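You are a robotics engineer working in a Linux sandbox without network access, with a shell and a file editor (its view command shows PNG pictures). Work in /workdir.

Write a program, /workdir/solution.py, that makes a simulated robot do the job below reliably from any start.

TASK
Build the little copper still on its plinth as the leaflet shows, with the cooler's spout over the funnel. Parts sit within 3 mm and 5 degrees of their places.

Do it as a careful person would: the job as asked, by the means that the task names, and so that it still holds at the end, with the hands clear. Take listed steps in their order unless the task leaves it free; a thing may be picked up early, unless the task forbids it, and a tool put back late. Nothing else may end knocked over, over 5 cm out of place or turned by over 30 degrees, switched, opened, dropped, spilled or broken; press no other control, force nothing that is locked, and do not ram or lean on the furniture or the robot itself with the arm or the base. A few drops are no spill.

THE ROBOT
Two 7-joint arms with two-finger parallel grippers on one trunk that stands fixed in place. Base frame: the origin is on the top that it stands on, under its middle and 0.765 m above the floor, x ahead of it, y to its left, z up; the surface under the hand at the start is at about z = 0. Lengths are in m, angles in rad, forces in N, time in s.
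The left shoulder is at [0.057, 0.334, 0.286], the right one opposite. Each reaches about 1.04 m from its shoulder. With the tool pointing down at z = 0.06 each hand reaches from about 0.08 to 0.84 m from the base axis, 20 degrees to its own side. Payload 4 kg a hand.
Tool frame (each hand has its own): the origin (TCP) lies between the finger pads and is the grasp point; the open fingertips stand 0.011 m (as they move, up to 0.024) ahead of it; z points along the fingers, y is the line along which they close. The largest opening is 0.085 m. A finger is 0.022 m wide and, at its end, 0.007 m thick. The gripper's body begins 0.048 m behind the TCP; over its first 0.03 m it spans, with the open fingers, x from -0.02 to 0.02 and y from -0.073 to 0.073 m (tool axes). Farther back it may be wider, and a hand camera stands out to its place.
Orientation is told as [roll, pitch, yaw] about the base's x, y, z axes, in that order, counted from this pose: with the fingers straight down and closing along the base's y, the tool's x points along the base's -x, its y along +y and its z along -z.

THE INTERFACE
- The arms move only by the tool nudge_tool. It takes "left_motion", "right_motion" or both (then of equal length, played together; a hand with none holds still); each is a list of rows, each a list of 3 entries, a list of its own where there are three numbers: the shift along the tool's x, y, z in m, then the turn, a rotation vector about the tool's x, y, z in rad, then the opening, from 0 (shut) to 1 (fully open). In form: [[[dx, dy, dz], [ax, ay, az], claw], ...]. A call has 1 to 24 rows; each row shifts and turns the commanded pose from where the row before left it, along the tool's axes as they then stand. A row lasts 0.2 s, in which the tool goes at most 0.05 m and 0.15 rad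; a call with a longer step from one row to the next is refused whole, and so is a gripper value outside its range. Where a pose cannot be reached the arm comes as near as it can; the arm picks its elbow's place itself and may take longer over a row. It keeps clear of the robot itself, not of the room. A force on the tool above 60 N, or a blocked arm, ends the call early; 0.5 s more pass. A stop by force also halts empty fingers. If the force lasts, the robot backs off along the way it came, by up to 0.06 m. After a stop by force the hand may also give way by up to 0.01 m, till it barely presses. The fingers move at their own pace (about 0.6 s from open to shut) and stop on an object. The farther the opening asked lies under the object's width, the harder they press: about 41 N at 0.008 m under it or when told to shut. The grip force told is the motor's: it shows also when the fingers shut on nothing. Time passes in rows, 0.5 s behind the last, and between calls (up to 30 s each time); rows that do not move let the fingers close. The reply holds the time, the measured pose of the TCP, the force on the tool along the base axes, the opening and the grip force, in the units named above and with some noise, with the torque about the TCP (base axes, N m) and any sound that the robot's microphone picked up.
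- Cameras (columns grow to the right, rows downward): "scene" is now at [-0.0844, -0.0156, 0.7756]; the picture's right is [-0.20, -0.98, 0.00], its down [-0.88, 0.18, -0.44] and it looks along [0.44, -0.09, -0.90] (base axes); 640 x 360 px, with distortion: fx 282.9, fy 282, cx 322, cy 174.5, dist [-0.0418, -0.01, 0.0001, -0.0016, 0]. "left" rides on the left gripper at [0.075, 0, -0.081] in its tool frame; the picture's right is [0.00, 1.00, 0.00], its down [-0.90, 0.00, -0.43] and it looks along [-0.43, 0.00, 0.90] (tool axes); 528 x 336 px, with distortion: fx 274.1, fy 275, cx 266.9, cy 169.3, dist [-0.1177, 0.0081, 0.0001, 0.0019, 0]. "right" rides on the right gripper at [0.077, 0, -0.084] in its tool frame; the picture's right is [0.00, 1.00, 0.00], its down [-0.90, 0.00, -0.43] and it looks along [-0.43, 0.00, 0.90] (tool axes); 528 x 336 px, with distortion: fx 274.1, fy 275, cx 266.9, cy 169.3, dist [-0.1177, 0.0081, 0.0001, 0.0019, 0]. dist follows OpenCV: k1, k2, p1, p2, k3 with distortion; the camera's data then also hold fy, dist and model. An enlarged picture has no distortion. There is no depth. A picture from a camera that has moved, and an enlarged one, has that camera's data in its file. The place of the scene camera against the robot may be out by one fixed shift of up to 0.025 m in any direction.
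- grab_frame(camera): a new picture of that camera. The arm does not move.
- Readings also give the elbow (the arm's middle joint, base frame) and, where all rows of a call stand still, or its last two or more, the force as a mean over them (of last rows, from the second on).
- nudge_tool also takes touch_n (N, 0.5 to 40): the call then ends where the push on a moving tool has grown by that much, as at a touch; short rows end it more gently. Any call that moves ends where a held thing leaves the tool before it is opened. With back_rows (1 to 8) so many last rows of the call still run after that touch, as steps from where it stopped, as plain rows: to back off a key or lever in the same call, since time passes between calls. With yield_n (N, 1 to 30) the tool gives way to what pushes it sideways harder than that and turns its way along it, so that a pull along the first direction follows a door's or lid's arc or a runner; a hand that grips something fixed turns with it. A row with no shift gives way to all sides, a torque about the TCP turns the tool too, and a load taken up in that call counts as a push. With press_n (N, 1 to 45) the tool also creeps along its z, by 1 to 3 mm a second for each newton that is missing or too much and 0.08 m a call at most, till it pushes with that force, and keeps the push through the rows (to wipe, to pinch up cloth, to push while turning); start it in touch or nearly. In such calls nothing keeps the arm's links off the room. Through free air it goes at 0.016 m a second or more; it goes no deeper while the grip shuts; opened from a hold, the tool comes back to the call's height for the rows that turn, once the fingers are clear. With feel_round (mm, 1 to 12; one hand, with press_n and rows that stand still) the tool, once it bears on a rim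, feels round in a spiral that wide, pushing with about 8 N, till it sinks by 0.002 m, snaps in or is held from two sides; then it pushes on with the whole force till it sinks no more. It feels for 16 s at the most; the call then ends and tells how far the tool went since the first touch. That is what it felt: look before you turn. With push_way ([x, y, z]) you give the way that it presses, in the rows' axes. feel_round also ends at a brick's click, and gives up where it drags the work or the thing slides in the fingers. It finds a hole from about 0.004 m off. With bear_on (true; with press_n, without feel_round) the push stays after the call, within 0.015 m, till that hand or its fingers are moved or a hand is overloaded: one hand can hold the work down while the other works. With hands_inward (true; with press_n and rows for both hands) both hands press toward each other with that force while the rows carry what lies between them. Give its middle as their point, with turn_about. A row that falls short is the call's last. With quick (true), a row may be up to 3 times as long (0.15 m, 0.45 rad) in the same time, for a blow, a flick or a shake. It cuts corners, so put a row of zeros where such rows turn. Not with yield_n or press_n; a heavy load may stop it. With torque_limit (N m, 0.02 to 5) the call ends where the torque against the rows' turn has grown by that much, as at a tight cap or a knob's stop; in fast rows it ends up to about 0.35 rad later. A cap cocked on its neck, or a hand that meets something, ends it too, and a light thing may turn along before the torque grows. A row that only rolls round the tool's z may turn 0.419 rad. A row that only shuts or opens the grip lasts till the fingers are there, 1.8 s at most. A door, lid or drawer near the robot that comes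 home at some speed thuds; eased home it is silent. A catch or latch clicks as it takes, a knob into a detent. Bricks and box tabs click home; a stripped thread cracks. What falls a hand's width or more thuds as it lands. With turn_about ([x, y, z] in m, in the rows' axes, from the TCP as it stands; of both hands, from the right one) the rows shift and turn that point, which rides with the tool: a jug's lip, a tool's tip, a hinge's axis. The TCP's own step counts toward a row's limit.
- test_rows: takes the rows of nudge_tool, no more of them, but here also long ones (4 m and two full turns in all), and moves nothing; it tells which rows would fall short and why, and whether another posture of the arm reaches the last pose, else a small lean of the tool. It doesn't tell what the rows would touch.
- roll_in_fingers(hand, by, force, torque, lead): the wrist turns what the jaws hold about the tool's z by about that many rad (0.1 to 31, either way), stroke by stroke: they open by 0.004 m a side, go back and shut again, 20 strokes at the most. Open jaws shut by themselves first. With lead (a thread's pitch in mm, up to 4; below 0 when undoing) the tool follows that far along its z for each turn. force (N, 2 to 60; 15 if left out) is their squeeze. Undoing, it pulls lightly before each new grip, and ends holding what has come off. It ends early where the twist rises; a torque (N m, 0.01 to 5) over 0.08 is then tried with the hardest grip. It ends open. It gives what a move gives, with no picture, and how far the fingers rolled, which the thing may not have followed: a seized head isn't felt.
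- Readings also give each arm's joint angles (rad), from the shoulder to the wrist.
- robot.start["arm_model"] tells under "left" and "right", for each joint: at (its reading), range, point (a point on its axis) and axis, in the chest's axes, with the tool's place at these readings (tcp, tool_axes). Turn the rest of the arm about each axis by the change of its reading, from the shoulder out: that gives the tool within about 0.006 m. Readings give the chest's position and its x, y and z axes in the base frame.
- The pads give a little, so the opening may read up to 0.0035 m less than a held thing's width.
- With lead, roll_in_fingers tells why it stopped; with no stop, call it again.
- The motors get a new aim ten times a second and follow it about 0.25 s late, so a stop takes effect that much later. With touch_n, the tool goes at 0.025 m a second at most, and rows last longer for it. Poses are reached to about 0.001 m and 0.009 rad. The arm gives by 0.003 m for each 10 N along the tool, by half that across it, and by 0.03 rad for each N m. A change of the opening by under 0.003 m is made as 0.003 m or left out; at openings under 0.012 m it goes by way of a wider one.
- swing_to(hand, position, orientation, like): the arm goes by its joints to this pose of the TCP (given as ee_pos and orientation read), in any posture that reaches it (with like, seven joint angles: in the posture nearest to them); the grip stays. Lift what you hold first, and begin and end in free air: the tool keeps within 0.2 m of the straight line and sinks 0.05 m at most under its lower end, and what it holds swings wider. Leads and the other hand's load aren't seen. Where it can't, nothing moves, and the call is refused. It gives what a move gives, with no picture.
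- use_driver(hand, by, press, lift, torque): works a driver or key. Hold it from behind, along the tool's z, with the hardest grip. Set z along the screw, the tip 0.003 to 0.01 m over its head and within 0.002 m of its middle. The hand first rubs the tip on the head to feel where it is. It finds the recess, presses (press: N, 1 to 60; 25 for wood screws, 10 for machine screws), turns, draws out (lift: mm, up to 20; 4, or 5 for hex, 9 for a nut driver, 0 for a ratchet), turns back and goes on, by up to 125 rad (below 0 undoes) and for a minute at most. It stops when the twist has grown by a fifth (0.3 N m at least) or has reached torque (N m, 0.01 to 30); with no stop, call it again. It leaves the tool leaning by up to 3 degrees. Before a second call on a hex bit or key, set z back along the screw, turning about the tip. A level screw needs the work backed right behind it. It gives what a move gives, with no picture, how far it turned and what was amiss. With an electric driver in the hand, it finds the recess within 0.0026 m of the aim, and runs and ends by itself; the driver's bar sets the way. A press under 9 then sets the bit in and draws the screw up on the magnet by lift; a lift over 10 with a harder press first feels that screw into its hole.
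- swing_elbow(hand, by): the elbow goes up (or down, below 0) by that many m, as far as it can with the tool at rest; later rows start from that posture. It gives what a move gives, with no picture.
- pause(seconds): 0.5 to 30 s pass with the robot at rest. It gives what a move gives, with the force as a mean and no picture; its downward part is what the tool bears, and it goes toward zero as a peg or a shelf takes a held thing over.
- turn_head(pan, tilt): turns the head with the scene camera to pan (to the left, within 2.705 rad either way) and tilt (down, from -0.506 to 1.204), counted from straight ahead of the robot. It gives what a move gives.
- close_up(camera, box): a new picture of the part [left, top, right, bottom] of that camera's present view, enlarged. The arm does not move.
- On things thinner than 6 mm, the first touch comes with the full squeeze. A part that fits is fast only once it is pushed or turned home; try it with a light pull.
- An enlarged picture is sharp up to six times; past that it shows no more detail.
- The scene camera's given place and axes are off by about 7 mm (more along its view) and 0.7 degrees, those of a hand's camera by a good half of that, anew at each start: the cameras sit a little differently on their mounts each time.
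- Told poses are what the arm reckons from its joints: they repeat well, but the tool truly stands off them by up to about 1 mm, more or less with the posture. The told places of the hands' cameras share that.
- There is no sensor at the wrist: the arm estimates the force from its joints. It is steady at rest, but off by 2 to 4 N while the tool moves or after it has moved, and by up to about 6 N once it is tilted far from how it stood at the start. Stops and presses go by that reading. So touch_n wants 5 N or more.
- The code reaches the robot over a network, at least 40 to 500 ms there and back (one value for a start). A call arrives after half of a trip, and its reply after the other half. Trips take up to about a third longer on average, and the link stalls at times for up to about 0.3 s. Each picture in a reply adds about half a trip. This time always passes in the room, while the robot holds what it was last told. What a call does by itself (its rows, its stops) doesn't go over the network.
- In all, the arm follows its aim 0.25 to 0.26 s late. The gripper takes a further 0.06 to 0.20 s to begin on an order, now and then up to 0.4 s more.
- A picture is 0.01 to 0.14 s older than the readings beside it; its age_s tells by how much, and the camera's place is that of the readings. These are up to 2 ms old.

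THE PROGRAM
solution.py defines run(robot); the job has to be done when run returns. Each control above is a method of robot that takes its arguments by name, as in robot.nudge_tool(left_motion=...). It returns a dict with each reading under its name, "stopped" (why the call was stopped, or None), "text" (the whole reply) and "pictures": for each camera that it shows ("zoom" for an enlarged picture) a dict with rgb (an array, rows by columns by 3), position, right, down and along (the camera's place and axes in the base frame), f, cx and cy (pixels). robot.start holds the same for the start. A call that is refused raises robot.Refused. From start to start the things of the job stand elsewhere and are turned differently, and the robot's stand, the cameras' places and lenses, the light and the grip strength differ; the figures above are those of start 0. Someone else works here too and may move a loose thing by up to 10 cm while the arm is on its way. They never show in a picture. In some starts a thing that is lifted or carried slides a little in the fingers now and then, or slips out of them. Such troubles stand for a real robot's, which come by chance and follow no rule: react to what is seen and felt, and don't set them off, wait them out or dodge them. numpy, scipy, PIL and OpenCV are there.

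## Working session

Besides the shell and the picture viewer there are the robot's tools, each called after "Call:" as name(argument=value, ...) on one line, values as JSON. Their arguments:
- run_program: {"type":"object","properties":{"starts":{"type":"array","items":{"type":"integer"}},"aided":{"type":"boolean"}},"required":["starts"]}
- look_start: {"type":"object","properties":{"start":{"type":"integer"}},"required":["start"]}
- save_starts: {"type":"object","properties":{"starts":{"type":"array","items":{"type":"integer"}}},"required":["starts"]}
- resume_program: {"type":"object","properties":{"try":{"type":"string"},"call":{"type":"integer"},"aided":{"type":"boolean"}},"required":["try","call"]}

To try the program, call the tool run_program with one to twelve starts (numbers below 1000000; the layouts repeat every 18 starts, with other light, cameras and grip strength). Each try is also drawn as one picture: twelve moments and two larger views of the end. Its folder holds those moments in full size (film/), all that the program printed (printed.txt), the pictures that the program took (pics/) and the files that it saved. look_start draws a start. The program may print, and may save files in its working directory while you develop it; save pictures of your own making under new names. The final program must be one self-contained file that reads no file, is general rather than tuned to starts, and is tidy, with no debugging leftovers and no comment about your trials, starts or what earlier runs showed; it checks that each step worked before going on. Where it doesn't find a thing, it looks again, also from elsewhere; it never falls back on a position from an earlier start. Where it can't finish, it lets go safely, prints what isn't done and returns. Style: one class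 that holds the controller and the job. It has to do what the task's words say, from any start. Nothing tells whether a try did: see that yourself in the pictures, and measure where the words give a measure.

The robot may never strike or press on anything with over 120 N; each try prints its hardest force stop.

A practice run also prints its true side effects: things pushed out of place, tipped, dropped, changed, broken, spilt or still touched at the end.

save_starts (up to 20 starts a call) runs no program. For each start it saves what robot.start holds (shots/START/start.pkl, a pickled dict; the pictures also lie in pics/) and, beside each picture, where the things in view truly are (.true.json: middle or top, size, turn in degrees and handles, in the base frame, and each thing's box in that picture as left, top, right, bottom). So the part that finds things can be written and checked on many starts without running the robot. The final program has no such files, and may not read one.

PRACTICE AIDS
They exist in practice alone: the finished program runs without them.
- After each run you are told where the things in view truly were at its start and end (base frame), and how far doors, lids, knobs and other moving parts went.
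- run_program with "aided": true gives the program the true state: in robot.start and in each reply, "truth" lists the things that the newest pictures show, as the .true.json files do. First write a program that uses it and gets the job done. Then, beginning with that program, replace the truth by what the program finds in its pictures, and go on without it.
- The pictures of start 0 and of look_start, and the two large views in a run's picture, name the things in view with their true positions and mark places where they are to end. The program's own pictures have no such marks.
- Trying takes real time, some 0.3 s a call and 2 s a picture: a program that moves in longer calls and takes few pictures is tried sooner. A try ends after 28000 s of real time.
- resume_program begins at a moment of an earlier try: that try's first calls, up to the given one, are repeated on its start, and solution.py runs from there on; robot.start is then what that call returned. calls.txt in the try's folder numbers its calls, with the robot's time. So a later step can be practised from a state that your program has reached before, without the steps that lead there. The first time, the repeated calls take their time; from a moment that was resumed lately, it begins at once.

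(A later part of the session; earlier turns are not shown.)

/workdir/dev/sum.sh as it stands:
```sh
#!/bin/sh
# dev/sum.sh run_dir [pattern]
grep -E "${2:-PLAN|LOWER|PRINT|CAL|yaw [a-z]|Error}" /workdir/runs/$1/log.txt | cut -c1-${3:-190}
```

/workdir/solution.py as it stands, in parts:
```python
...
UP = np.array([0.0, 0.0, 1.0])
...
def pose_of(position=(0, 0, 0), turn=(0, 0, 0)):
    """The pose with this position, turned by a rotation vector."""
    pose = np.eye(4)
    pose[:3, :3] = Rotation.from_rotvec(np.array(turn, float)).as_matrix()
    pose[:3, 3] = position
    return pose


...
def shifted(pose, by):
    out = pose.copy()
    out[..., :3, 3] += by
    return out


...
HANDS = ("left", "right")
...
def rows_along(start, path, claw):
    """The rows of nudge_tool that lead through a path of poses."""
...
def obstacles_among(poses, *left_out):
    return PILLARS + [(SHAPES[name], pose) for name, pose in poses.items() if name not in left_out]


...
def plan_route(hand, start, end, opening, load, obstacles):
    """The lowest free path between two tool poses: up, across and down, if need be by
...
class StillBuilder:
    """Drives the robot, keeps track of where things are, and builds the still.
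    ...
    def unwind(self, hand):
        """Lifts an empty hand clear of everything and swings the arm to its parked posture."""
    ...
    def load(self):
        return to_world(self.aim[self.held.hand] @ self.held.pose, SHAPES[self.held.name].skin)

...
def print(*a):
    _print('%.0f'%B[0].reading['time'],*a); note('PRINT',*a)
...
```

```bash
cd /workdir && dev/sum.sh 014_start12 "PLAN|LOWER|PRINT|SHORT None|Error|loose wick" 200 | sed -e 's/truth d/T/' | head -40; grep -rl "test_rows" runs/*/calls.txt | head
```

```text
 115.4 c50 PLAN lamp right cost 1.7 w 40 open 56 lean 0>0 goal [286.17  81.18  21.95] real 447
 184.9 c72  LOWER lamp above 0.3 lateral [-0.26 -0.04] F [-2.1 -0.1  0.4] T [-0.32 -1.2   0.23] tilt 0 yaw -102.0
 188.8 c76 PLAN flask left cost 0.4 w 36 open 52 lean 0>0 goal [236.54 -62.44  21.97] real 514
 232.4 c99  LOWER flask above -0.5 lateral [-0.32 -0.17] F [ 0.4 -0.2  0.5] T [-0.07 -0.35 -0.39] tilt 0 yaw -50.0
 236.4 c103 PLAN stove left cost 1.1 w 58 open 74 lean 31>30 goal [371.59 311.95   7.97] real 636
 294.6 c121  LOWER stove above -0.0 lateral [-0.04 -0.19] F [-2.1  0.  -1.4] T [ 0.55 -0.3  -0.55] tilt 0 yaw -158.0
 298.5 c124 PLAN wick right cost 4.1 w 24 open 40 lean 16>15 goal [ 363.42 -210.42   30.02] real 764
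 345.3 c130  loose wick sup 0.90 n 141 [ 0.44  0.16 -0.05] [-0.22  0.39  0.24] tilt 134.9 T [ 0.69  0.37 -0.34] tilt 134 yaw -46.0
 355.4 c137 PRINT the right hand finds no free way
 365.5 c145  LOWER wick above 0.8 lateral [-0.23  0.41] F [-2.2 -1.2  1.2] T [-0.44 -0.23  0.38] tilt 135 yaw -60.0
 377.7 c150   move r 1  SHORT None z 259.8 err [   0.13    0.26 -120.2 ] [23.35 -1.27 -5.91] F [-2.2  0.3  1.3] w 32.0/0 [1.292, 1.169, 1.26, 0.037, -1.517, 2.04, -1.482]
 457.2 c185  loose wick sup 0.73 n 604 [ 0.23  2.92 -0.68] [-4.42 -1.28  4.66] tilt 136.3 T [-0.2  -0.31 -0.29] tilt 135 yaw -62.0
 457.2 c185 PLAN wick right cost 3.5 w 24 open 40 lean 17>14 goal [ 363.55 -210.54   30.35] real 975
 492.8 c188  loose wick sup 0.91 n 143 [0.58 0.19 0.01] [-1.12 -0.27  1.17] tilt 136.4 T [ 0.37 -0.12 -0.29] tilt 135 yaw -62.0
 516.6 c203  LOWER wick above 0.6 lateral [0.48 0.49] F [-2.6  1.   1.3] T [ 0.14 -0.22  0.52] tilt 135 yaw 50.0
 520.5 c206 PLAN wick right cost 1.7 w 24 open 40 lean 14>14 goal [ 363.53 -210.52   30.29] real 1066
 552.4 c209  loose wick sup 0.80 n 146 [ 0.43  1.08 -0.9 ] [-0.99  0.1  -0.79] tilt 135.4 T [ 0.57 -0.14 -0.38] tilt 134 yaw 50.0
 571.5 c223  LOWER wick above 0.2 lateral [-0.23  0.12] F [-1.5  2.2  0.8] T [ 0.42 -0.57  0.08] tilt 135 yaw 52.0
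 575.4 c226 PLAN wick right cost 1.7 w 24 open 40 lean 14>14 goal [ 363.51 -210.51   30.25] real 1147
 607.3 c229  loose wick sup 0.82 n 144 [-0.45  1.43 -0.46] [-0.44 -0.25 -0.13] tilt 135.5 T [-0.04  0.86 -0.38] tilt 134 yaw 52.0
 627.0 c243  LOWER wick above 0.0 lateral [-0.43  0.63] F [-1.5  0.2  0.1] T [ 1.3  -1.05 -0.14] tilt 134 yaw 53.0
 631.1 c246 PLAN wick right cost 1.7 w 24 open 40 lean 14>14 goal [ 363.48 -210.47   30.17] real 1232
 663.0 c249  loose wick sup 0.84 n 143 [-0.43  0.31 -0.27] [ 0.    0.17 -0.13] tilt 135.8 T [ 0.87  0.27 -0.41] tilt 134 yaw 53.0
 682.3 c263  LOWER wick above 0.4 lateral [0.23 0.81] F [-2.1  1.8  1.9] T [ 0.84 -0.81  0.22] tilt 134 yaw 53.0
 686.4 c266 PLAN wick right cost 1.7 w 24 open 40 lean 14>14 goal [ 363.49 -210.48   30.2 ] real 1314
 718.3 c269  loose wick sup 0.81 n 144 [-0.61  1.11 -0.62] [-0.   -0.08  0.06] tilt 135.7 T [ 0.23  0.3  -0.4 ] tilt 134 yaw 53.0
 737.2 c283  LOWER wick above 0.3 lateral [-0.07  0.43] F [-2.4  0.9 -0.1] T [ 0.62 -1.08  0.12] tilt 135 yaw 53.0
 741.1 c286 PLAN wick left cost 1.7 w 24 open 40 lean 14>14 goal [ 363.51 -210.5    30.25] real 1396
 785.2 c291  loose wick sup 0.73 n 145 [-0.31  0.45 -0.4 ] [-1.33 -0.98 -0.27] tilt 134.3 T [ 0.3  -0.64 -0.28] tilt 134 yaw 53.0
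 804.6 c305  LOWER wick above 0.3 lateral [-0.3  -0.39] F [-0.9 -0.8  0.3] T [ 0.37 -0.89  0.15] tilt 136 yaw 53.0
 808.5 c308 PLAN wick left cost 1.7 w 24 open 40 lean 14>14 goal [ 363.54 -210.53   30.31] real 1489
 840.4 c311  loose wick sup 0.69 n 147 [ 0.04  0.56 -0.43] [-1.38 -1.22 -0.15] tilt 134.3 T [ 0.41 -0.32 -0.28] tilt 134 yaw 53.0
 860.6 c325  LOWER wick above -0.1 lateral [0.18 0.04] F [-0.5 -0.5 -0.3] T [-0.15 -0.6  -0.27] tilt 136 yaw 54.0
 864.5 c328 PLAN wick left cost 1.7 w 24 open 40 lean 14>14 goal [ 363.53 -210.52   30.29] real 1573
 896.6 c331  loose wick sup 0.70 n 147 [ 0.25  0.39 -0.01] [-1.15 -1.41  0.18] tilt 134.3 T [ 0.09 -0.21 -0.28] tilt 134 yaw 53.0
 916.8 c345  LOWER wick above -0.0 lateral [-0.42 -0.24] F [-0.6  0.4  0. ] T [ 0.24  0.18 -0.17] tilt 136 yaw 53.0
 920.7 c348 PLAN wick left cost 1.7 w 24 open 40 lean 14>14 goal [ 363.54 -210.53   30.31] real 1657
 952.6 c351  loose wick sup 0.74 n 147 [ 0.05  0.07 -0.11] [-1.32 -1.35  0.01] tilt 134.3 T [ 0.28 -0.75 -0.28] tilt 134 yaw 53.0
 971.7 c365  LOWER wick above 0.0 lateral [-0.19 -0.3 ] F [-0.2 -1.1 -0.2] T [-0.47  0.05 -0.1 ] tilt 136 yaw 53.0
 975.6 c368 PLAN wick left cost 1.7 w 24 open 40 lean 14>14 goal [ 363.52 -210.51   30.26] real 1740
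runs/005_start10/calls.txt
```

```bash
cd /workdir && grep -n -i -A3 "test" runs/005_start10/printed.txt | head -40 | cut -c1-700; grep -h "held" runs/01[234]*/log.txt | awk '{gsub(/[\[\]]/," "); m=0; for(i=9;i<=11;i++){v=$i<0?-$i:$i; if(v>m)m=v}; if(m>1.6) print}' | cut -c1-170 | head -20
```

```text
 789.3 c433  held pipe sup 0.64 n 215   1.9  -0.51 -4.94   -0.58  0.17 -0.28  truth d   1.31 -1.3   1.98  tilt 3 yaw -91.0
 562.3 c278  held boiler sup 0.81 n 460   0.72 -0.05  4.17   -0.04  0.06 -0.    truth d   0.66 -1.04  1.76  tilt 0 yaw 156.0
 614.1 c307  held tub sup 0.75 n 400  -2.38  0.01 -0.3    -0.04 -0.13  0.01  truth d  1.29 0.34 0.5   tilt 1 yaw 74.0
 921.0 c477  held head sup 0.81 n 191  -1.83  0.05 -0.83    0.06 -0.5   0.    truth d   1.   -0.08  0.49  tilt 0 yaw -89.0
 958.9 c501  held pipe sup 0.70 n 213   0.07  1.36 -1.8    -2.27  2.03 -0.95  truth d   1.33 -0.08 -0.86  tilt 3 yaw -88.0
 968.1 c507  held pipe sup 0.62 n 193   0.57  0.47 -3.      0.21 -0.61 -0.13  truth d  0.7  0.22 2.14  tilt 1 yaw 72.0
1018.9 c550  held pipe sup 0.56 n 220  0.05 1.   2.67   -1.65  0.7  -0.29  truth d   1.86  0.73 -1.65  tilt 2 yaw -88.0
1926.9 c702  held wick sup 0.88 n 118  -0.01  0.06  3.08    0.02 -1.65 -0.03  truth d   0.28 -0.17  0.53  tilt 136 yaw 53.0
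 391.0 c191  held pedestal sup 0.71 n 516  -0.68 -1.82 -0.28    0.58 -0.15 -0.15  truth d   0.99 -1.02  0.02  tilt 1 yaw -138.0
 486.5 c241  held tub sup 0.69 n 396   0.02 -1.65 -0.11   -0.14 -0.42 -0.    truth d   0.42 -1.03  0.35  tilt 0 yaw -76.0
 715.0 c372  held head sup 0.82 n 199  -0.97 -1.72 -0.45    0.04 -0.66  0.    truth d   0.86 -0.11  0.81  tilt 0 yaw 99.0
```

```bash
cd /workdir && grep -n "" runs/014_start11/log.txt | awk '$2>937 && $2<1036' | grep -v -E "look|move . 1 (touch)? ok" | cut -c1-200
```

```text
604: 937.5 c491  standing head sup 0.63 n 275 [ 0.4  0.4 -0. ] [ 0.01 -0.17  0.  ] truth d [ 1.52 -0.16  0.09] tilt 0 yaw -62.0
605: 937.5 c491 PLAN pipe right cost 0.2 w 11 open 27 lean 6>6 goal [287.8   13.97 169.22] real 1411
606: 949.2 c492   move r 24  ok z 170.0 err [-0.25 -0.01  0.21] [1.94 0.05 2.25] F [-0.1 -0.6  0.7] w 27.5/0 
608: 949.2 c493  unmoved 
610: 949.2 c494  loose pipe sup 0.56 n 363 [ 0.64  0.94 -1.85] [ 2.06 -0.03  0.03] tilt 2.0 truth d [ 1.75  0.95 -2.85] tilt 0 yaw -89.0
614: 956.1 c498   move r 2  ok z 98.6 err [0.46 0.18 0.19] [ 1.24 -7.54  4.43] F [ 1.5 -0.4  1.2] w 11.9/22 
618: 958.9 c501  held pipe sup 0.70 n 213 [ 0.07  1.36 -1.8 ] [-2.27  2.03 -0.95] truth d [ 1.33 -0.08 -0.86] tilt 3 yaw -88.0
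619: 965.8 c503   move r 26  ok z 294.6 err [ 0.36 -0.18  0.2 ] [-4.16 -0.72 -1.65] F [ 1.5 -0.7 -1.4] w 11.9/22 
624: 968.1 c507  standing head sup 0.54 n 67 [-0.06  0.17 -0.  ] [ 0. -0.  0.] truth d [1.51 0.   0.09] tilt 0 yaw -62.0
625: 968.1 c507  standing coil sup 0.49 n 977 [-0.14 -0.16 -0.  ] [-0.36 -0.37 -0.  ] truth d [1.13 0.24 0.16] tilt 0 yaw 71.0
626: 968.1 c507  held pipe sup 0.62 n 193 [ 0.57  0.47 -3.  ] [ 0.21 -0.61 -0.13] truth d [0.7  0.22 2.14] tilt 1 yaw 72.0
628: 968.1 c508  held pipe sup 0.65 n 190 [-0.03  0.06 -0.  ] [-0.01  0.01  0.  ] truth d [ 0.75 -0.04  1.34] tilt 1 yaw 72.0
629: 970.7 c509   move r 5  ok z 290.1 err [ 0.18 -0.78  0.25] [ 1.33  1.55 -0.81] F [ 0.4  0.4 -0.3] w 11.9/22 
631: 970.7 c510  held pipe sup 0.64 n 192 [0.   0.01 0.03] [-0.03 -0.03 -0.01] truth d [0.75 0.43 1.58] tilt 1 yaw 72.0
636: 973.5 c514  standing head sup 0.64 n 65 [-0.15  0.14  0.  ] [-0.  0.  0.] truth d [1.36 0.15 0.09] tilt 0 yaw -62.0
637: 973.5 c514  standing coil sup 0.52 n 924 [-0.27 -0.18 -0.  ] [-0.32 -0.18 -0.01] truth d [0.86 0.06 0.16] tilt 0 yaw 71.0
638: 973.5 c514  held pipe sup 0.60 n 191 [-0.01 -0.01 -0.02] [-0.02 -0.05 -0.03] truth d [0.39 0.14 1.5 ] tilt 1 yaw 72.0
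643: 980.1 c519   move r 1 touch SHORT stopped in row 5 (right hand): the force on the tool changed by as much as  z 259.7 err [0.62 0.41 8.85] [ 4.48 -0.64  1.39] F [ 1.9 -2.  -0.1] w 11.9/22 [0.443,
644: 980.1 c519  LOWER pipe above 2.8 lateral [0.62 0.41] F [ 1.9 -2.  -0.1] truth d [-0.05 -0.21  2.09] tilt 0 yaw 72.0
650: 984.2 c524  standing head sup 0.63 n 66 [-0.33  0.42  0.  ] [0.01 0.01 0.  ] truth d [1.03 0.56 0.09] tilt 0 yaw -63.0
651: 984.2 c524  standing coil sup 0.49 n 894 [ 0.09  0.26 -0.  ] [-0.19 -0.24  0.01] truth d [0.95 0.32 0.16] tilt 0 yaw 71.0
652: 984.2 c524  held pipe sup 0.60 n 191 [-0.57 -0.11 -0.23] [ 0.14 -0.53  0.01] truth d [1.82 0.12 1.91] tilt 0 yaw 72.0
657: 991.0 c529   move r 1 touch SHORT stopped in row 4 (right hand): the force on the tool changed by as much as  z 259.2 err [-0.23  0.26  8.56] [ 3.33 -3.05  5.31] F [ 1.4 -2.8  0.5] w 11.9/22 [0.4
658: 991.0 c529  LOWER pipe above 2.6 lateral [-0.23  0.26] F [ 1.4 -2.8  0.5] truth d [ 0.01 -1.02  1.8 ] tilt 0 yaw 72.0
664: 995.0 c534  standing head sup 0.62 n 65 [0.26 0.18 0.  ] [ 0.   -0.01 -0.  ] truth d [1.29 0.74 0.09] tilt 0 yaw -63.0
665: 995.0 c534  standing coil sup 0.50 n 896 [ 0.39  0.19 -0.  ] [-0.13 -0.05 -0.01] truth d [1.34 0.51 0.16] tilt 0 yaw 71.0
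666: 995.0 c534  held pipe sup 0.60 n 193 [-0.32  0.02 -0.11] [ 0.   -0.24  0.08] truth d [1.4  0.51 1.86] tilt 1 yaw 72.0
```

```bash
cd /workdir && cat > dev/x1.py <<'E'

import pickle,time
np.set_printoptions(precision=3, suppress=True, linewidth=200)
def run(robot):
    b=StillBuilder(robot)
    for h in HANDS: b.unwind(h)
    L=pickle.load(open('/workdir/runs/014_start5/log.pkl','rb'))
    pre=L['pics'][39]['tool']; pick=pre@pose_of(UP*0.07); poses=L['pics'][39]['poses']
    print('pick',pick[:3,3],'z',pick[:3,2],'x',pick[:3,0], b.reading['right_joint angles'], b.reading['right_elbow'])
    route=plan_route('left',b.aim['left'],pre,0.048,np.zeros((0,3)),obstacles_among(poses))
    stops=route[2:-2][5::6]+route[-2:]+[pick,shifted(pick,UP*0.016),shifted(pick,UP*0.06)]
    t=time.time()
    r=robot.test_rows(left_motion=rows_along(b.aim['left'],stops,0.5))
    print(len(stops),time.time()-t,{k:v for k,v in r.items() if k!='pictures'})
    t=time.time()
    r=robot.test_rows(left_motion=rows_along(b.aim['left'],stops[:4],0.5))
    print(time.time()-t,{k:v for k,v in r.items() if k!='pictures'})
    for dx in (0.01,0.02,0.04):
        st=[shifted(s,[dx,0,0]) for s in stops]
        print(dx,robot.test_rows(left_motion=rows_along(b.aim['left'],st,0.5))['text'][:600])
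    for dy in (0.02,0.04):
        st=[shifted(s,[0,dy,0]) for s in stops]
        print(dy,robot.test_rows(left_motion=rows_along(b.aim['left'],st,0.5))['text'][:600])
E
cat dev/p[0-9]_*.py dev/x1.py > solution.py
```

```text
(no output)
```

Call:
run_program(starts=[5], aided=true)

```text
start 5: the program ran to its end; ended at 15 s after 11 calls; force stops 0; side effects: none; picture: runs/015_start5/film.png
truly, at the start (base frame, m): copper still plinth middle [0.277, 0.019, 0.015], turned -84.0 degrees; spirit lamp middle [0.212, 0.228, 0.019], turned -91.0 degrees; wick holder middle [0.18, 0.288, 0.023], turned -145.0 degrees; still stove middle [0.196, 0.376, 0.035], turned -108.0 degrees; still boiler middle [0.392, 0.399, 0.046], turned -63.0 degrees; still seal ring middle [0.278, 0.364, 0.013], turned 8.0 degrees; still column middle [0.466, 0.292, 0.029], turned 96.0 degrees; lavender basket middle [0.386, 0.266, 0.034], turned -157.0 degrees; still head middle [0.331, -0.204, 0.038], turned -91.0 degrees; lavender water flask middle [0.247, -0.192, 0.033], turned 54.0 degrees; tiny enamel funnel middle [0.137, -0.308, 0.011], turned 68.0 degrees; cooler pedestal middle [0.198, -0.425, 0.022], turned -164.0 degrees; little cooler tub middle [0.319, -0.39, 0.043], turned 149.0 degrees; cooling coil middle [0.146, -0.195, 0.042], turned 89.0 degrees; swan neck pipe middle [0.414, -0.279, 0.051], turned -91.0 degrees; still thermometer middle [0.326, 0.296, 0.02], turned -85.0 degrees
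truly, at the end (base frame, m): copper still plinth middle [0.277, 0.019, 0.015], turned -84.0 degrees; spirit lamp middle [0.212, 0.228, 0.019], turned -91.0 degrees; wick holder middle [0.18, 0.288, 0.023], turned -145.0 degrees; still stove middle [0.196, 0.376, 0.035], turned -108.0 degrees; still boiler middle [0.392, 0.399, 0.046], turned -63.0 degrees; still seal ring middle [0.278, 0.364, 0.013], turned 8.0 degrees; still column middle [0.466, 0.292, 0.029], turned 96.0 degrees; lavender basket middle [0.386, 0.266, 0.034], turned -157.0 degrees; still head middle [0.331, -0.204, 0.038], turned -91.0 degrees; lavender water flask middle [0.247, -0.192, 0.033], turned 54.0 degrees; tiny enamel funnel middle [0.137, -0.308, 0.011], turned 68.0 degrees; cooler pedestal middle [0.198, -0.425, 0.022], turned -164.0 degrees; little cooler tub middle [0.319, -0.39, 0.043], turned 149.0 degrees; cooling coil middle [0.146, -0.195, 0.042], turned 89.0 degrees; swan neck pipe middle [0.414, -0.279, 0.051], turned -91.0 degrees; still thermometer middle [0.326, 0.296, 0.02], turned -85.0 degrees
truth': [{'name': 'copper still plinth', 'centre': [0.277, 0.019, 0.015], 'size': [0.26, 0.14, 0.029], 'yaw': -84.0, 'tilt': 0, 'foot_top_z': [0.0, 0.029]}, {'name': 'spirit lamp', 'centre': [0.212, 0.228, 0.019], 'size': [0.04, 0.04, 0.022], 'yaw': -91.0, 'tilt': 0, 'foot_top_z': [0.008, 0.03]}, {'name': 'wick holder', 'centre': [0.18, 0.288, 0.023], 'size': [0.024, 0.024, 0.029], 'yaw': -145.0, 'tilt': 0, 'foot_top_z': [0.008, 0.037]}, {'name': 'still stove', 'centre': [0.196, 0.376, 0.035], 'size': [0.058, 0.058, 0.053], 'yaw': -108.0, 'tilt': 0, 'foot_top_z': [0.008, 0.061]}, {'name': 'still boiler', 'centre': [0.392, 0.399, 0.046], 'size': [0.09, 0.09, 0.075], 'yaw': -63.0,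 'tilt': 0, 'foot_top_z': [0.008, 0.083]}, {'name': 'still seal ring', 'centre': [0.278, 0.364, 0.013], 'size': [0.056, 0.056, 0.009], 'yaw': 8.0, 'tilt': 0, 'foot_top_z': [0.008, 0.017]}, {'name': 'still column', 'centre': [0.466, 0.292, 0.029], 'size': [0.054, 0.054, 0.046], 'yaw': 96.0, 'tilt': 15, 'foot_top_z': [-0.001, 0.059]}, {'name': 'lavender basket', 'centre': [0.386, 0.266, 0.034], 'size': [0.045, 0.045, 0.051], 'yaw': -157.0, 'tilt': 0, 'foot_top_z': [0.008, 0.059]}, {'name': 'still head', 'centre': [0.331, -0.204, 0.038], 'size': [0.058, 0.058, 0.059], 'yaw': -91.0, 'tilt': 0, 'foot_top_z': [0.008, 0.067]}, {'name': 'lavender water flask', 'centre': [0.247, -0.192, 0.033], 'size': [0.036, 0.036, 0.05], 'yaw': 54.0, 'tilt': 0, 'foot_top_z': [0.008, 0.058]}, {'name': 'tiny enamel funnel', 'centre': [0.137, -0.308, 0.011], 'size': [0.032, 0.032, 0.029], 'yaw': 68.0, 'tilt': 59, 'foot_top_z': [-0.016, 0.038]}, {'name': 'cooler pedestal', 'centre': [0.198, -0.425, 0.022], 'size': [0.052, 0.052, 0.08], 'yaw': -164.0, 'tilt': 83, 'foot_top_z': [-0.018, 0.063]}, {'name': 'little cooler tub', 'centre': [0.319, -0.39, 0.043], 'size': [0.058, 0.09, 0.067], 'yaw': 149.0, 'tilt': 19, 'foot_top_z': [-0.006, 0.092]}, {'name': 'cooling coil', 'centre': [0.146, -0.195, 0.042], 'size': [0.05, 0.05, 0.074], 'yaw': 89.0, 'tilt': 17, 'foot_top_z': [-0.001, 0.085]}, {'name': 'swan neck pipe', 'centre': [0.414, -0.279, 0.051], 'size': [0.157, 0.017, 0.086], 'yaw': -91.0, 'tilt': 0, 'foot_top_z': [0.008, 0.094]}, {'name': 'still thermometer', 'centre': [0.326, 0.296, 0.02], 'size': [0.026, 0.026, 0.023], 'yaw': -85.0, 'tilt': 0, 'foot_top_z': [0.008, 0.031]}]}
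0.01 every row is in reach
0.02 every row is in reach
0.04 every row is in reach
0.02 every row is in reach
0.04 every row is in reach
```

```bash
cd /workdir && ls dev && wc -l dev/p[0-9]_*.py && cat dev/p0_*.py dev/p1_*.py
```

```text
base.py
build.sh
core.py
crop.py
e1.py
e2.py
e3.py
e4.py
e5.py
fitprof.py
id2.py
id3.py
id4.py
idtest.py
logv.py
mont.py
old_p7_a.txt
optkit.py
optprof.py
ortho.py
p0_head.py
p1_bodies.py
p2_fit.py
p3_kit.py
p4_search.py
p5_arm.py
p6_plan.py
p7_job.py
plantest.py
prof.py
ringfit.py
solution_013_dev.txt
sum.sh
tail.py
x1.py
   87 dev/p0_head.py
  171 dev/p1_bodies.py
  230 dev/p2_fit.py
  113 dev/p3_kit.py
  203 dev/p4_search.py
  112 dev/p5_arm.py
  267 dev/p6_plan.py
  445 dev/p7_job.py
 1628 total
"""Builds the little copper still on its plinth, in the order of its leaflet.

Every thing is described by a model of its shape. The hand cameras find it by
fitting the model's visible edges to their pictures; the same models serve to
plan grips and paths that touch nothing else. Lengths in the tables are in mm,
all others in m. A pose is a 4 x 4 matrix in the robot's base frame.
"""
from collections import Counter
from functools import cache
from itertools import product
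from types import SimpleNamespace as Record

import cv2
import numpy as np
from scipy import ndimage
from scipy.spatial import cKDTree
from scipy.spatial.transform import Rotation

MM = 0.001
DEG = np.pi / 180
UP = np.array([0.0, 0.0, 1.0])


# ---------------------------------------------------------------- geometry

def unit(v):
    return v / np.maximum(np.linalg.norm(v, axis=-1, keepdims=True), 1e-12)


def pose_of(position=(0, 0, 0), turn=(0, 0, 0)):
    """The pose with this position, turned by a rotation vector."""
    pose = np.eye(4)
    pose[:3, :3] = Rotation.from_rotvec(np.array(turn, float)).as_matrix()
    pose[:3, 3] = position
    return pose


def spun(angle):
    return pose_of(turn=UP * angle)


def shifted(pose, by):
    out = pose.copy()
    out[..., :3, 3] += by
    return out


def to_world(pose, points):
    """Points of a pose's frame in the frame above it; poses may be stacked."""
    points = np.asarray(points)
    if pose.ndim == 2:
        return points @ pose[:3, :3].T + pose[:3, 3]
    return points @ np.swapaxes(pose[:, :3, :3], 1, 2) + pose[:, None, :3, 3]


def to_local(pose, points):
    return (points - pose[:3, 3]) @ pose[:3, :3]


def twisted(pose, twist, pivot):
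    """The pose shifted by twist[:3] and turned by twist[3:] about a point."""
    return pose_of(pivot + twist[:3], twist[3:]) @ shifted(pose, -pivot)


def turn_between(a, b):
    """The rotation vector that takes pose a's axes to pose b's."""
    return Rotation.from_matrix(b[:3, :3] @ a[:3, :3].T).as_rotvec()


def angle_between(u, v):
    return np.arccos(np.clip(np.sum(unit(u) * unit(v), axis=-1), -1, 1))


def heading(pose):
    return np.arctan2(pose[1, 0], pose[0, 0])


def wrapped(angle):
    return (angle + np.pi) % (2 * np.pi) - np.pi


def resampled(line, step):
    """Evenly spaced points along a polyline."""
    run = np.r_[0, np.cumsum(np.linalg.norm(np.diff(line, axis=0), axis=1))]
    at = np.linspace(0, run[-1], max(2, int(np.ceil(run[-1] / step)) + 1))
    return np.stack([np.interp(at, run, c) for c in line.T], axis=1)


# ------------------------------------------------------------------ bodies
# A body gives its signed distance from points, the edges that it shows to an
# eye (points with tangents), and points on its surface.

EDGE_STEP = 1.5 * MM
CREASE = 39 * DEG


def table_distance(table, low, cell, points):
    """Looks distances up in a grid, and extends it beyond its border."""
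    at = (points - low) / cell
    inside = np.clip(at, 0, np.array(table.shape) - 1)
    near = table[tuple(np.moveaxis((inside + 0.5).astype(np.intp), -1, 0))]
    at -= inside
    beyond = np.einsum("...i,...i", at, at) * cell ** 2
    return np.where(beyond > 0, np.sqrt(near ** 2 + beyond), near)


def lathe(outline, at=(0, 0, 0), marks=()):
    """A turned body. The outline (radius, height) runs outward along the
    bottom, up the outside and back; marks are corners where the colour changes."""
    corner, at = np.array(outline, float) * MM, np.array(at, float) * MM
    side = np.roll(corner, -1, axis=0) - corner
    after = unit(np.c_[side[:, 1], -side[:, 0]])
    before = np.roll(after, 1, axis=0)
    bend = np.arctan2(before[:, 0] * after[:, 1] - before[:, 1] * after[:, 0],
                      np.sum(before * after, axis=1))
    sharp = np.abs(bend) > CREASE
    sharp[list(marks)] = True

    counts = np.ceil(2 * np.pi * corner[:, 0] / EDGE_STEP).astype(int)
    ring = np.repeat(np.arange(len(corner)), counts)
    angle = np.concatenate([np.arange(n) * 2 * np.pi / max(n, 1) for n in counts])
    radial = np.c_[np.cos(angle), np.sin(angle), 0 * angle]
    circles = radial * corner[ring, :1] + UP * corner[ring, 1:]

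    counts = np.round(np.linalg.norm(side, axis=1) / EDGE_STEP).astype(int) * (after[:, 0] > 0.05)
    wall = np.repeat(np.arange(len(corner)), counts)
    share = np.concatenate([(np.arange(n) + 0.5) / max(n, 1) for n in counts])
    flank = corner[wall] + side[wall] * share[:, None]

    cell, low = 0.25 * MM, np.array([0, corner[:, 1].min() - 0.04])
    size = np.ceil((corner.max(axis=0) + 0.04 - low) / cell).astype(int)
    solid = np.zeros(size, np.uint8)
    cv2.fillPoly(solid, [np.round((corner - low)[:, ::-1] / cell).astype(np.int32)], 1)
    table = cell * np.where(solid, 1 - ndimage.distance_transform_edt(solid),
                            ndimage.distance_transform_edt(1 - solid))

    def distance(points):
        p = points - at
        return table_distance(table, low, cell, np.stack([np.hypot(p[..., 0], p[..., 1]), p[..., 2]], -1))

    def edges(eye):
        eye = eye - at
        sight = np.c_[radial @ eye - corner[ring, 0], eye[2] - corner[ring, 1]]
        faces = [np.sum(sight * n[ring], axis=1) > 0 for n in (before, after)]
        shown = np.where(bend[ring] > 0, (faces[0] != faces[1]) | (sharp[ring] & faces[0]),
                         sharp[ring] & faces[0] & faces[1])
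        points, tangents = [circles[shown]], [np.cross(UP, radial[shown])]
        n = after[wall]
        graze = (n[:, 0] * flank[:, 0] - n[:, 1] * (eye[2] - flank[:, 1])) / (n[:, 0] * np.hypot(*eye[:2]) + 1e-9)
        shown = np.abs(graze) < 1
        for sign in (-1, 1):
            a = np.arctan2(eye[1], eye[0]) + sign * np.arccos(graze[shown])
            out = np.c_[np.cos(a), np.sin(a), 0 * a]
            points.append(out * flank[shown, :1] + UP * flank[shown, 1:])
            tangents.append(UP * n[shown, :1] - out * n[shown, 1:])
        return np.vstack(points) + at, np.vstack(tangents)

    line = np.vstack([corner, resampled(corner, 5 * MM)])
    skin = [[r * np.cos(a), r * np.sin(a), z] for r, z in line
            for a in np.linspace(0, 2 * np.pi, 4 * int(1 + r / (3.5 * MM)), endpoint=False)]
    return Record(distance=distance, edges=edges, skin=np.array(skin) + at)


def bezier(*controls):
    """Points on the Bezier curve of these control points."""
    points, share = np.array(controls, float)[:, None], np.linspace(0, 1, 33)[:, None]
    while len(points) > 1:
        points = points[:-1] * (1 - share) + points[1:] * share
    return points[0]


def tube(course, radius):
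    """A round tube along a polyline."""
    centre, radius = resampled(np.array(course, float) * MM, EDGE_STEP), radius * MM
    along = unit(np.gradient(centre, axis=0))

    cell, low = 1.0 * MM, centre.min(axis=0) - 0.018
    size = np.ceil((centre.max(axis=0) + 0.018 - low) / cell).astype(int)
    grid = low + cell * np.moveaxis(np.indices(size), 0, -1)
    table = cKDTree(centre).query(grid)[0] - radius + 0.3 * cell

    def edges(eye):
        sight = unit(eye - centre)
        shown = np.abs(np.sum(sight * along, axis=1)) < 0.9
        across = radius * unit(np.cross(along, sight))[shown]
        return np.vstack([centre[shown] + across, centre[shown] - across]), np.vstack([along[shown]] * 2)

    a = unit(np.cross(along, [0.1, 1.0, 0.1]))
    b = np.cross(along, a)
    skin = np.vstack([(centre + radius * way)[::4] for way in (a, -a, b, -b)])
    return Record(distance=lambda points: table_distance(table, low, cell, points), edges=edges, skin=skin)


def block(low, high, step=4, shows_edges=True):
    """A box; it shows the edges of its top, and its skin has this spacing."""
    low, high = np.array(low, float) * MM, np.array(high, float) * MM
    (x0, y0, _), (x1, y1, z) = low, high
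    corner = np.array([[x0, y0, z], [x1, y0, z], [x1, y1, z], [x0, y1, z], [x0, y0, z]])
    sides = [resampled(corner[i:i + 2], step * MM)[1:-1] for i in range(4)] if shows_edges else [np.zeros((0, 3))]
    points = np.vstack(sides)
    tangents = np.vstack([np.zeros_like(s) + unit(corner[i + 1] - corner[i]) for i, s in enumerate(sides)])

    def distance(p):
        out = np.maximum(low - p, p - high)
        far = np.maximum(out, 0)
        return np.sqrt(np.einsum("...i,...i", far, far)) + np.minimum(out.max(axis=-1), 0)

    ticks = [np.linspace(a, b, 2 + int((b - a) / (step * MM))) for a, b in zip(low, high)]
    grid = np.stack(np.meshgrid(*ticks), -1).reshape(-1, 3)
    return Record(distance=distance, edges=lambda eye: (points, tangents), skin=grid[distance(grid) > -1e-6])


def placed(body, pose):
    """A body put at a pose in its thing's frame."""
    def edges(eye):
        points, tangents = body.edges(to_local(pose, eye))
        return to_world(pose, points), tangents @ pose[:3, :3].T

    return Record(distance=lambda points: body.distance(to_local(pose, points)), edges=edges, skin=to_world(pose, body.skin))


def shape_of(*bodies, **traits):
    """Bodies joined into the shape of one thing."""
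    skin = np.vstack([b.skin for b in bodies])
    low, high = skin.min(axis=0), skin.max(axis=0)
    centre = (low + high) / 2
    traits = {"round": len(bodies) == 1, "templates": {}, "grips": [], "telltale": None, **traits}
    return Record(bodies=bodies, skin=skin, low=low, high=high, centre=centre,
                  reach=np.linalg.norm(skin - centre, axis=1).max(), **traits)


def distance_to(shape, points):
    return np.min([body.distance(points) for body in shape.bodies], axis=0)


def hidden_by(shape, pose, points, eye, step, depth):
    """Which points the shape hides from the eye, by more than this depth."""
    points, eye = to_local(pose, points), to_local(pose, eye)
    sight = unit(eye - points) + 1e-9
    walls = (shape.low + depth - points) / sight, (shape.high - depth - points) / sight
    first = np.maximum(np.minimum(*walls).max(axis=1), step)
    last = np.minimum(np.maximum(*walls).min(axis=1), np.linalg.norm(eye - points, axis=1))
    near = np.flatnonzero(last > first)
    hidden = np.zeros(len(points), bool)
    if len(near):
        count = int((last - first)[near].max() / step) + 2
        way = np.linspace(first[near], last[near], count, axis=1)
        probes = points[near, None] + way[..., None] * sight[near, None]
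        hidden[near] = distance_to(shape, probes).min(axis=1) < -depth
    return hidden


def visible_edges(shape, eye):
    """The edge points and tangents that an eye in the shape's frame sees."""
    points, tangents = (np.vstack(x) for x in zip(*[body.edges(eye) for body in shape.bodies]))
    shown = ~hidden_by(shape, np.eye(4), points, eye, 1.0 * MM, 0.2 * MM)
    return points[shown], tangents[shown]
```

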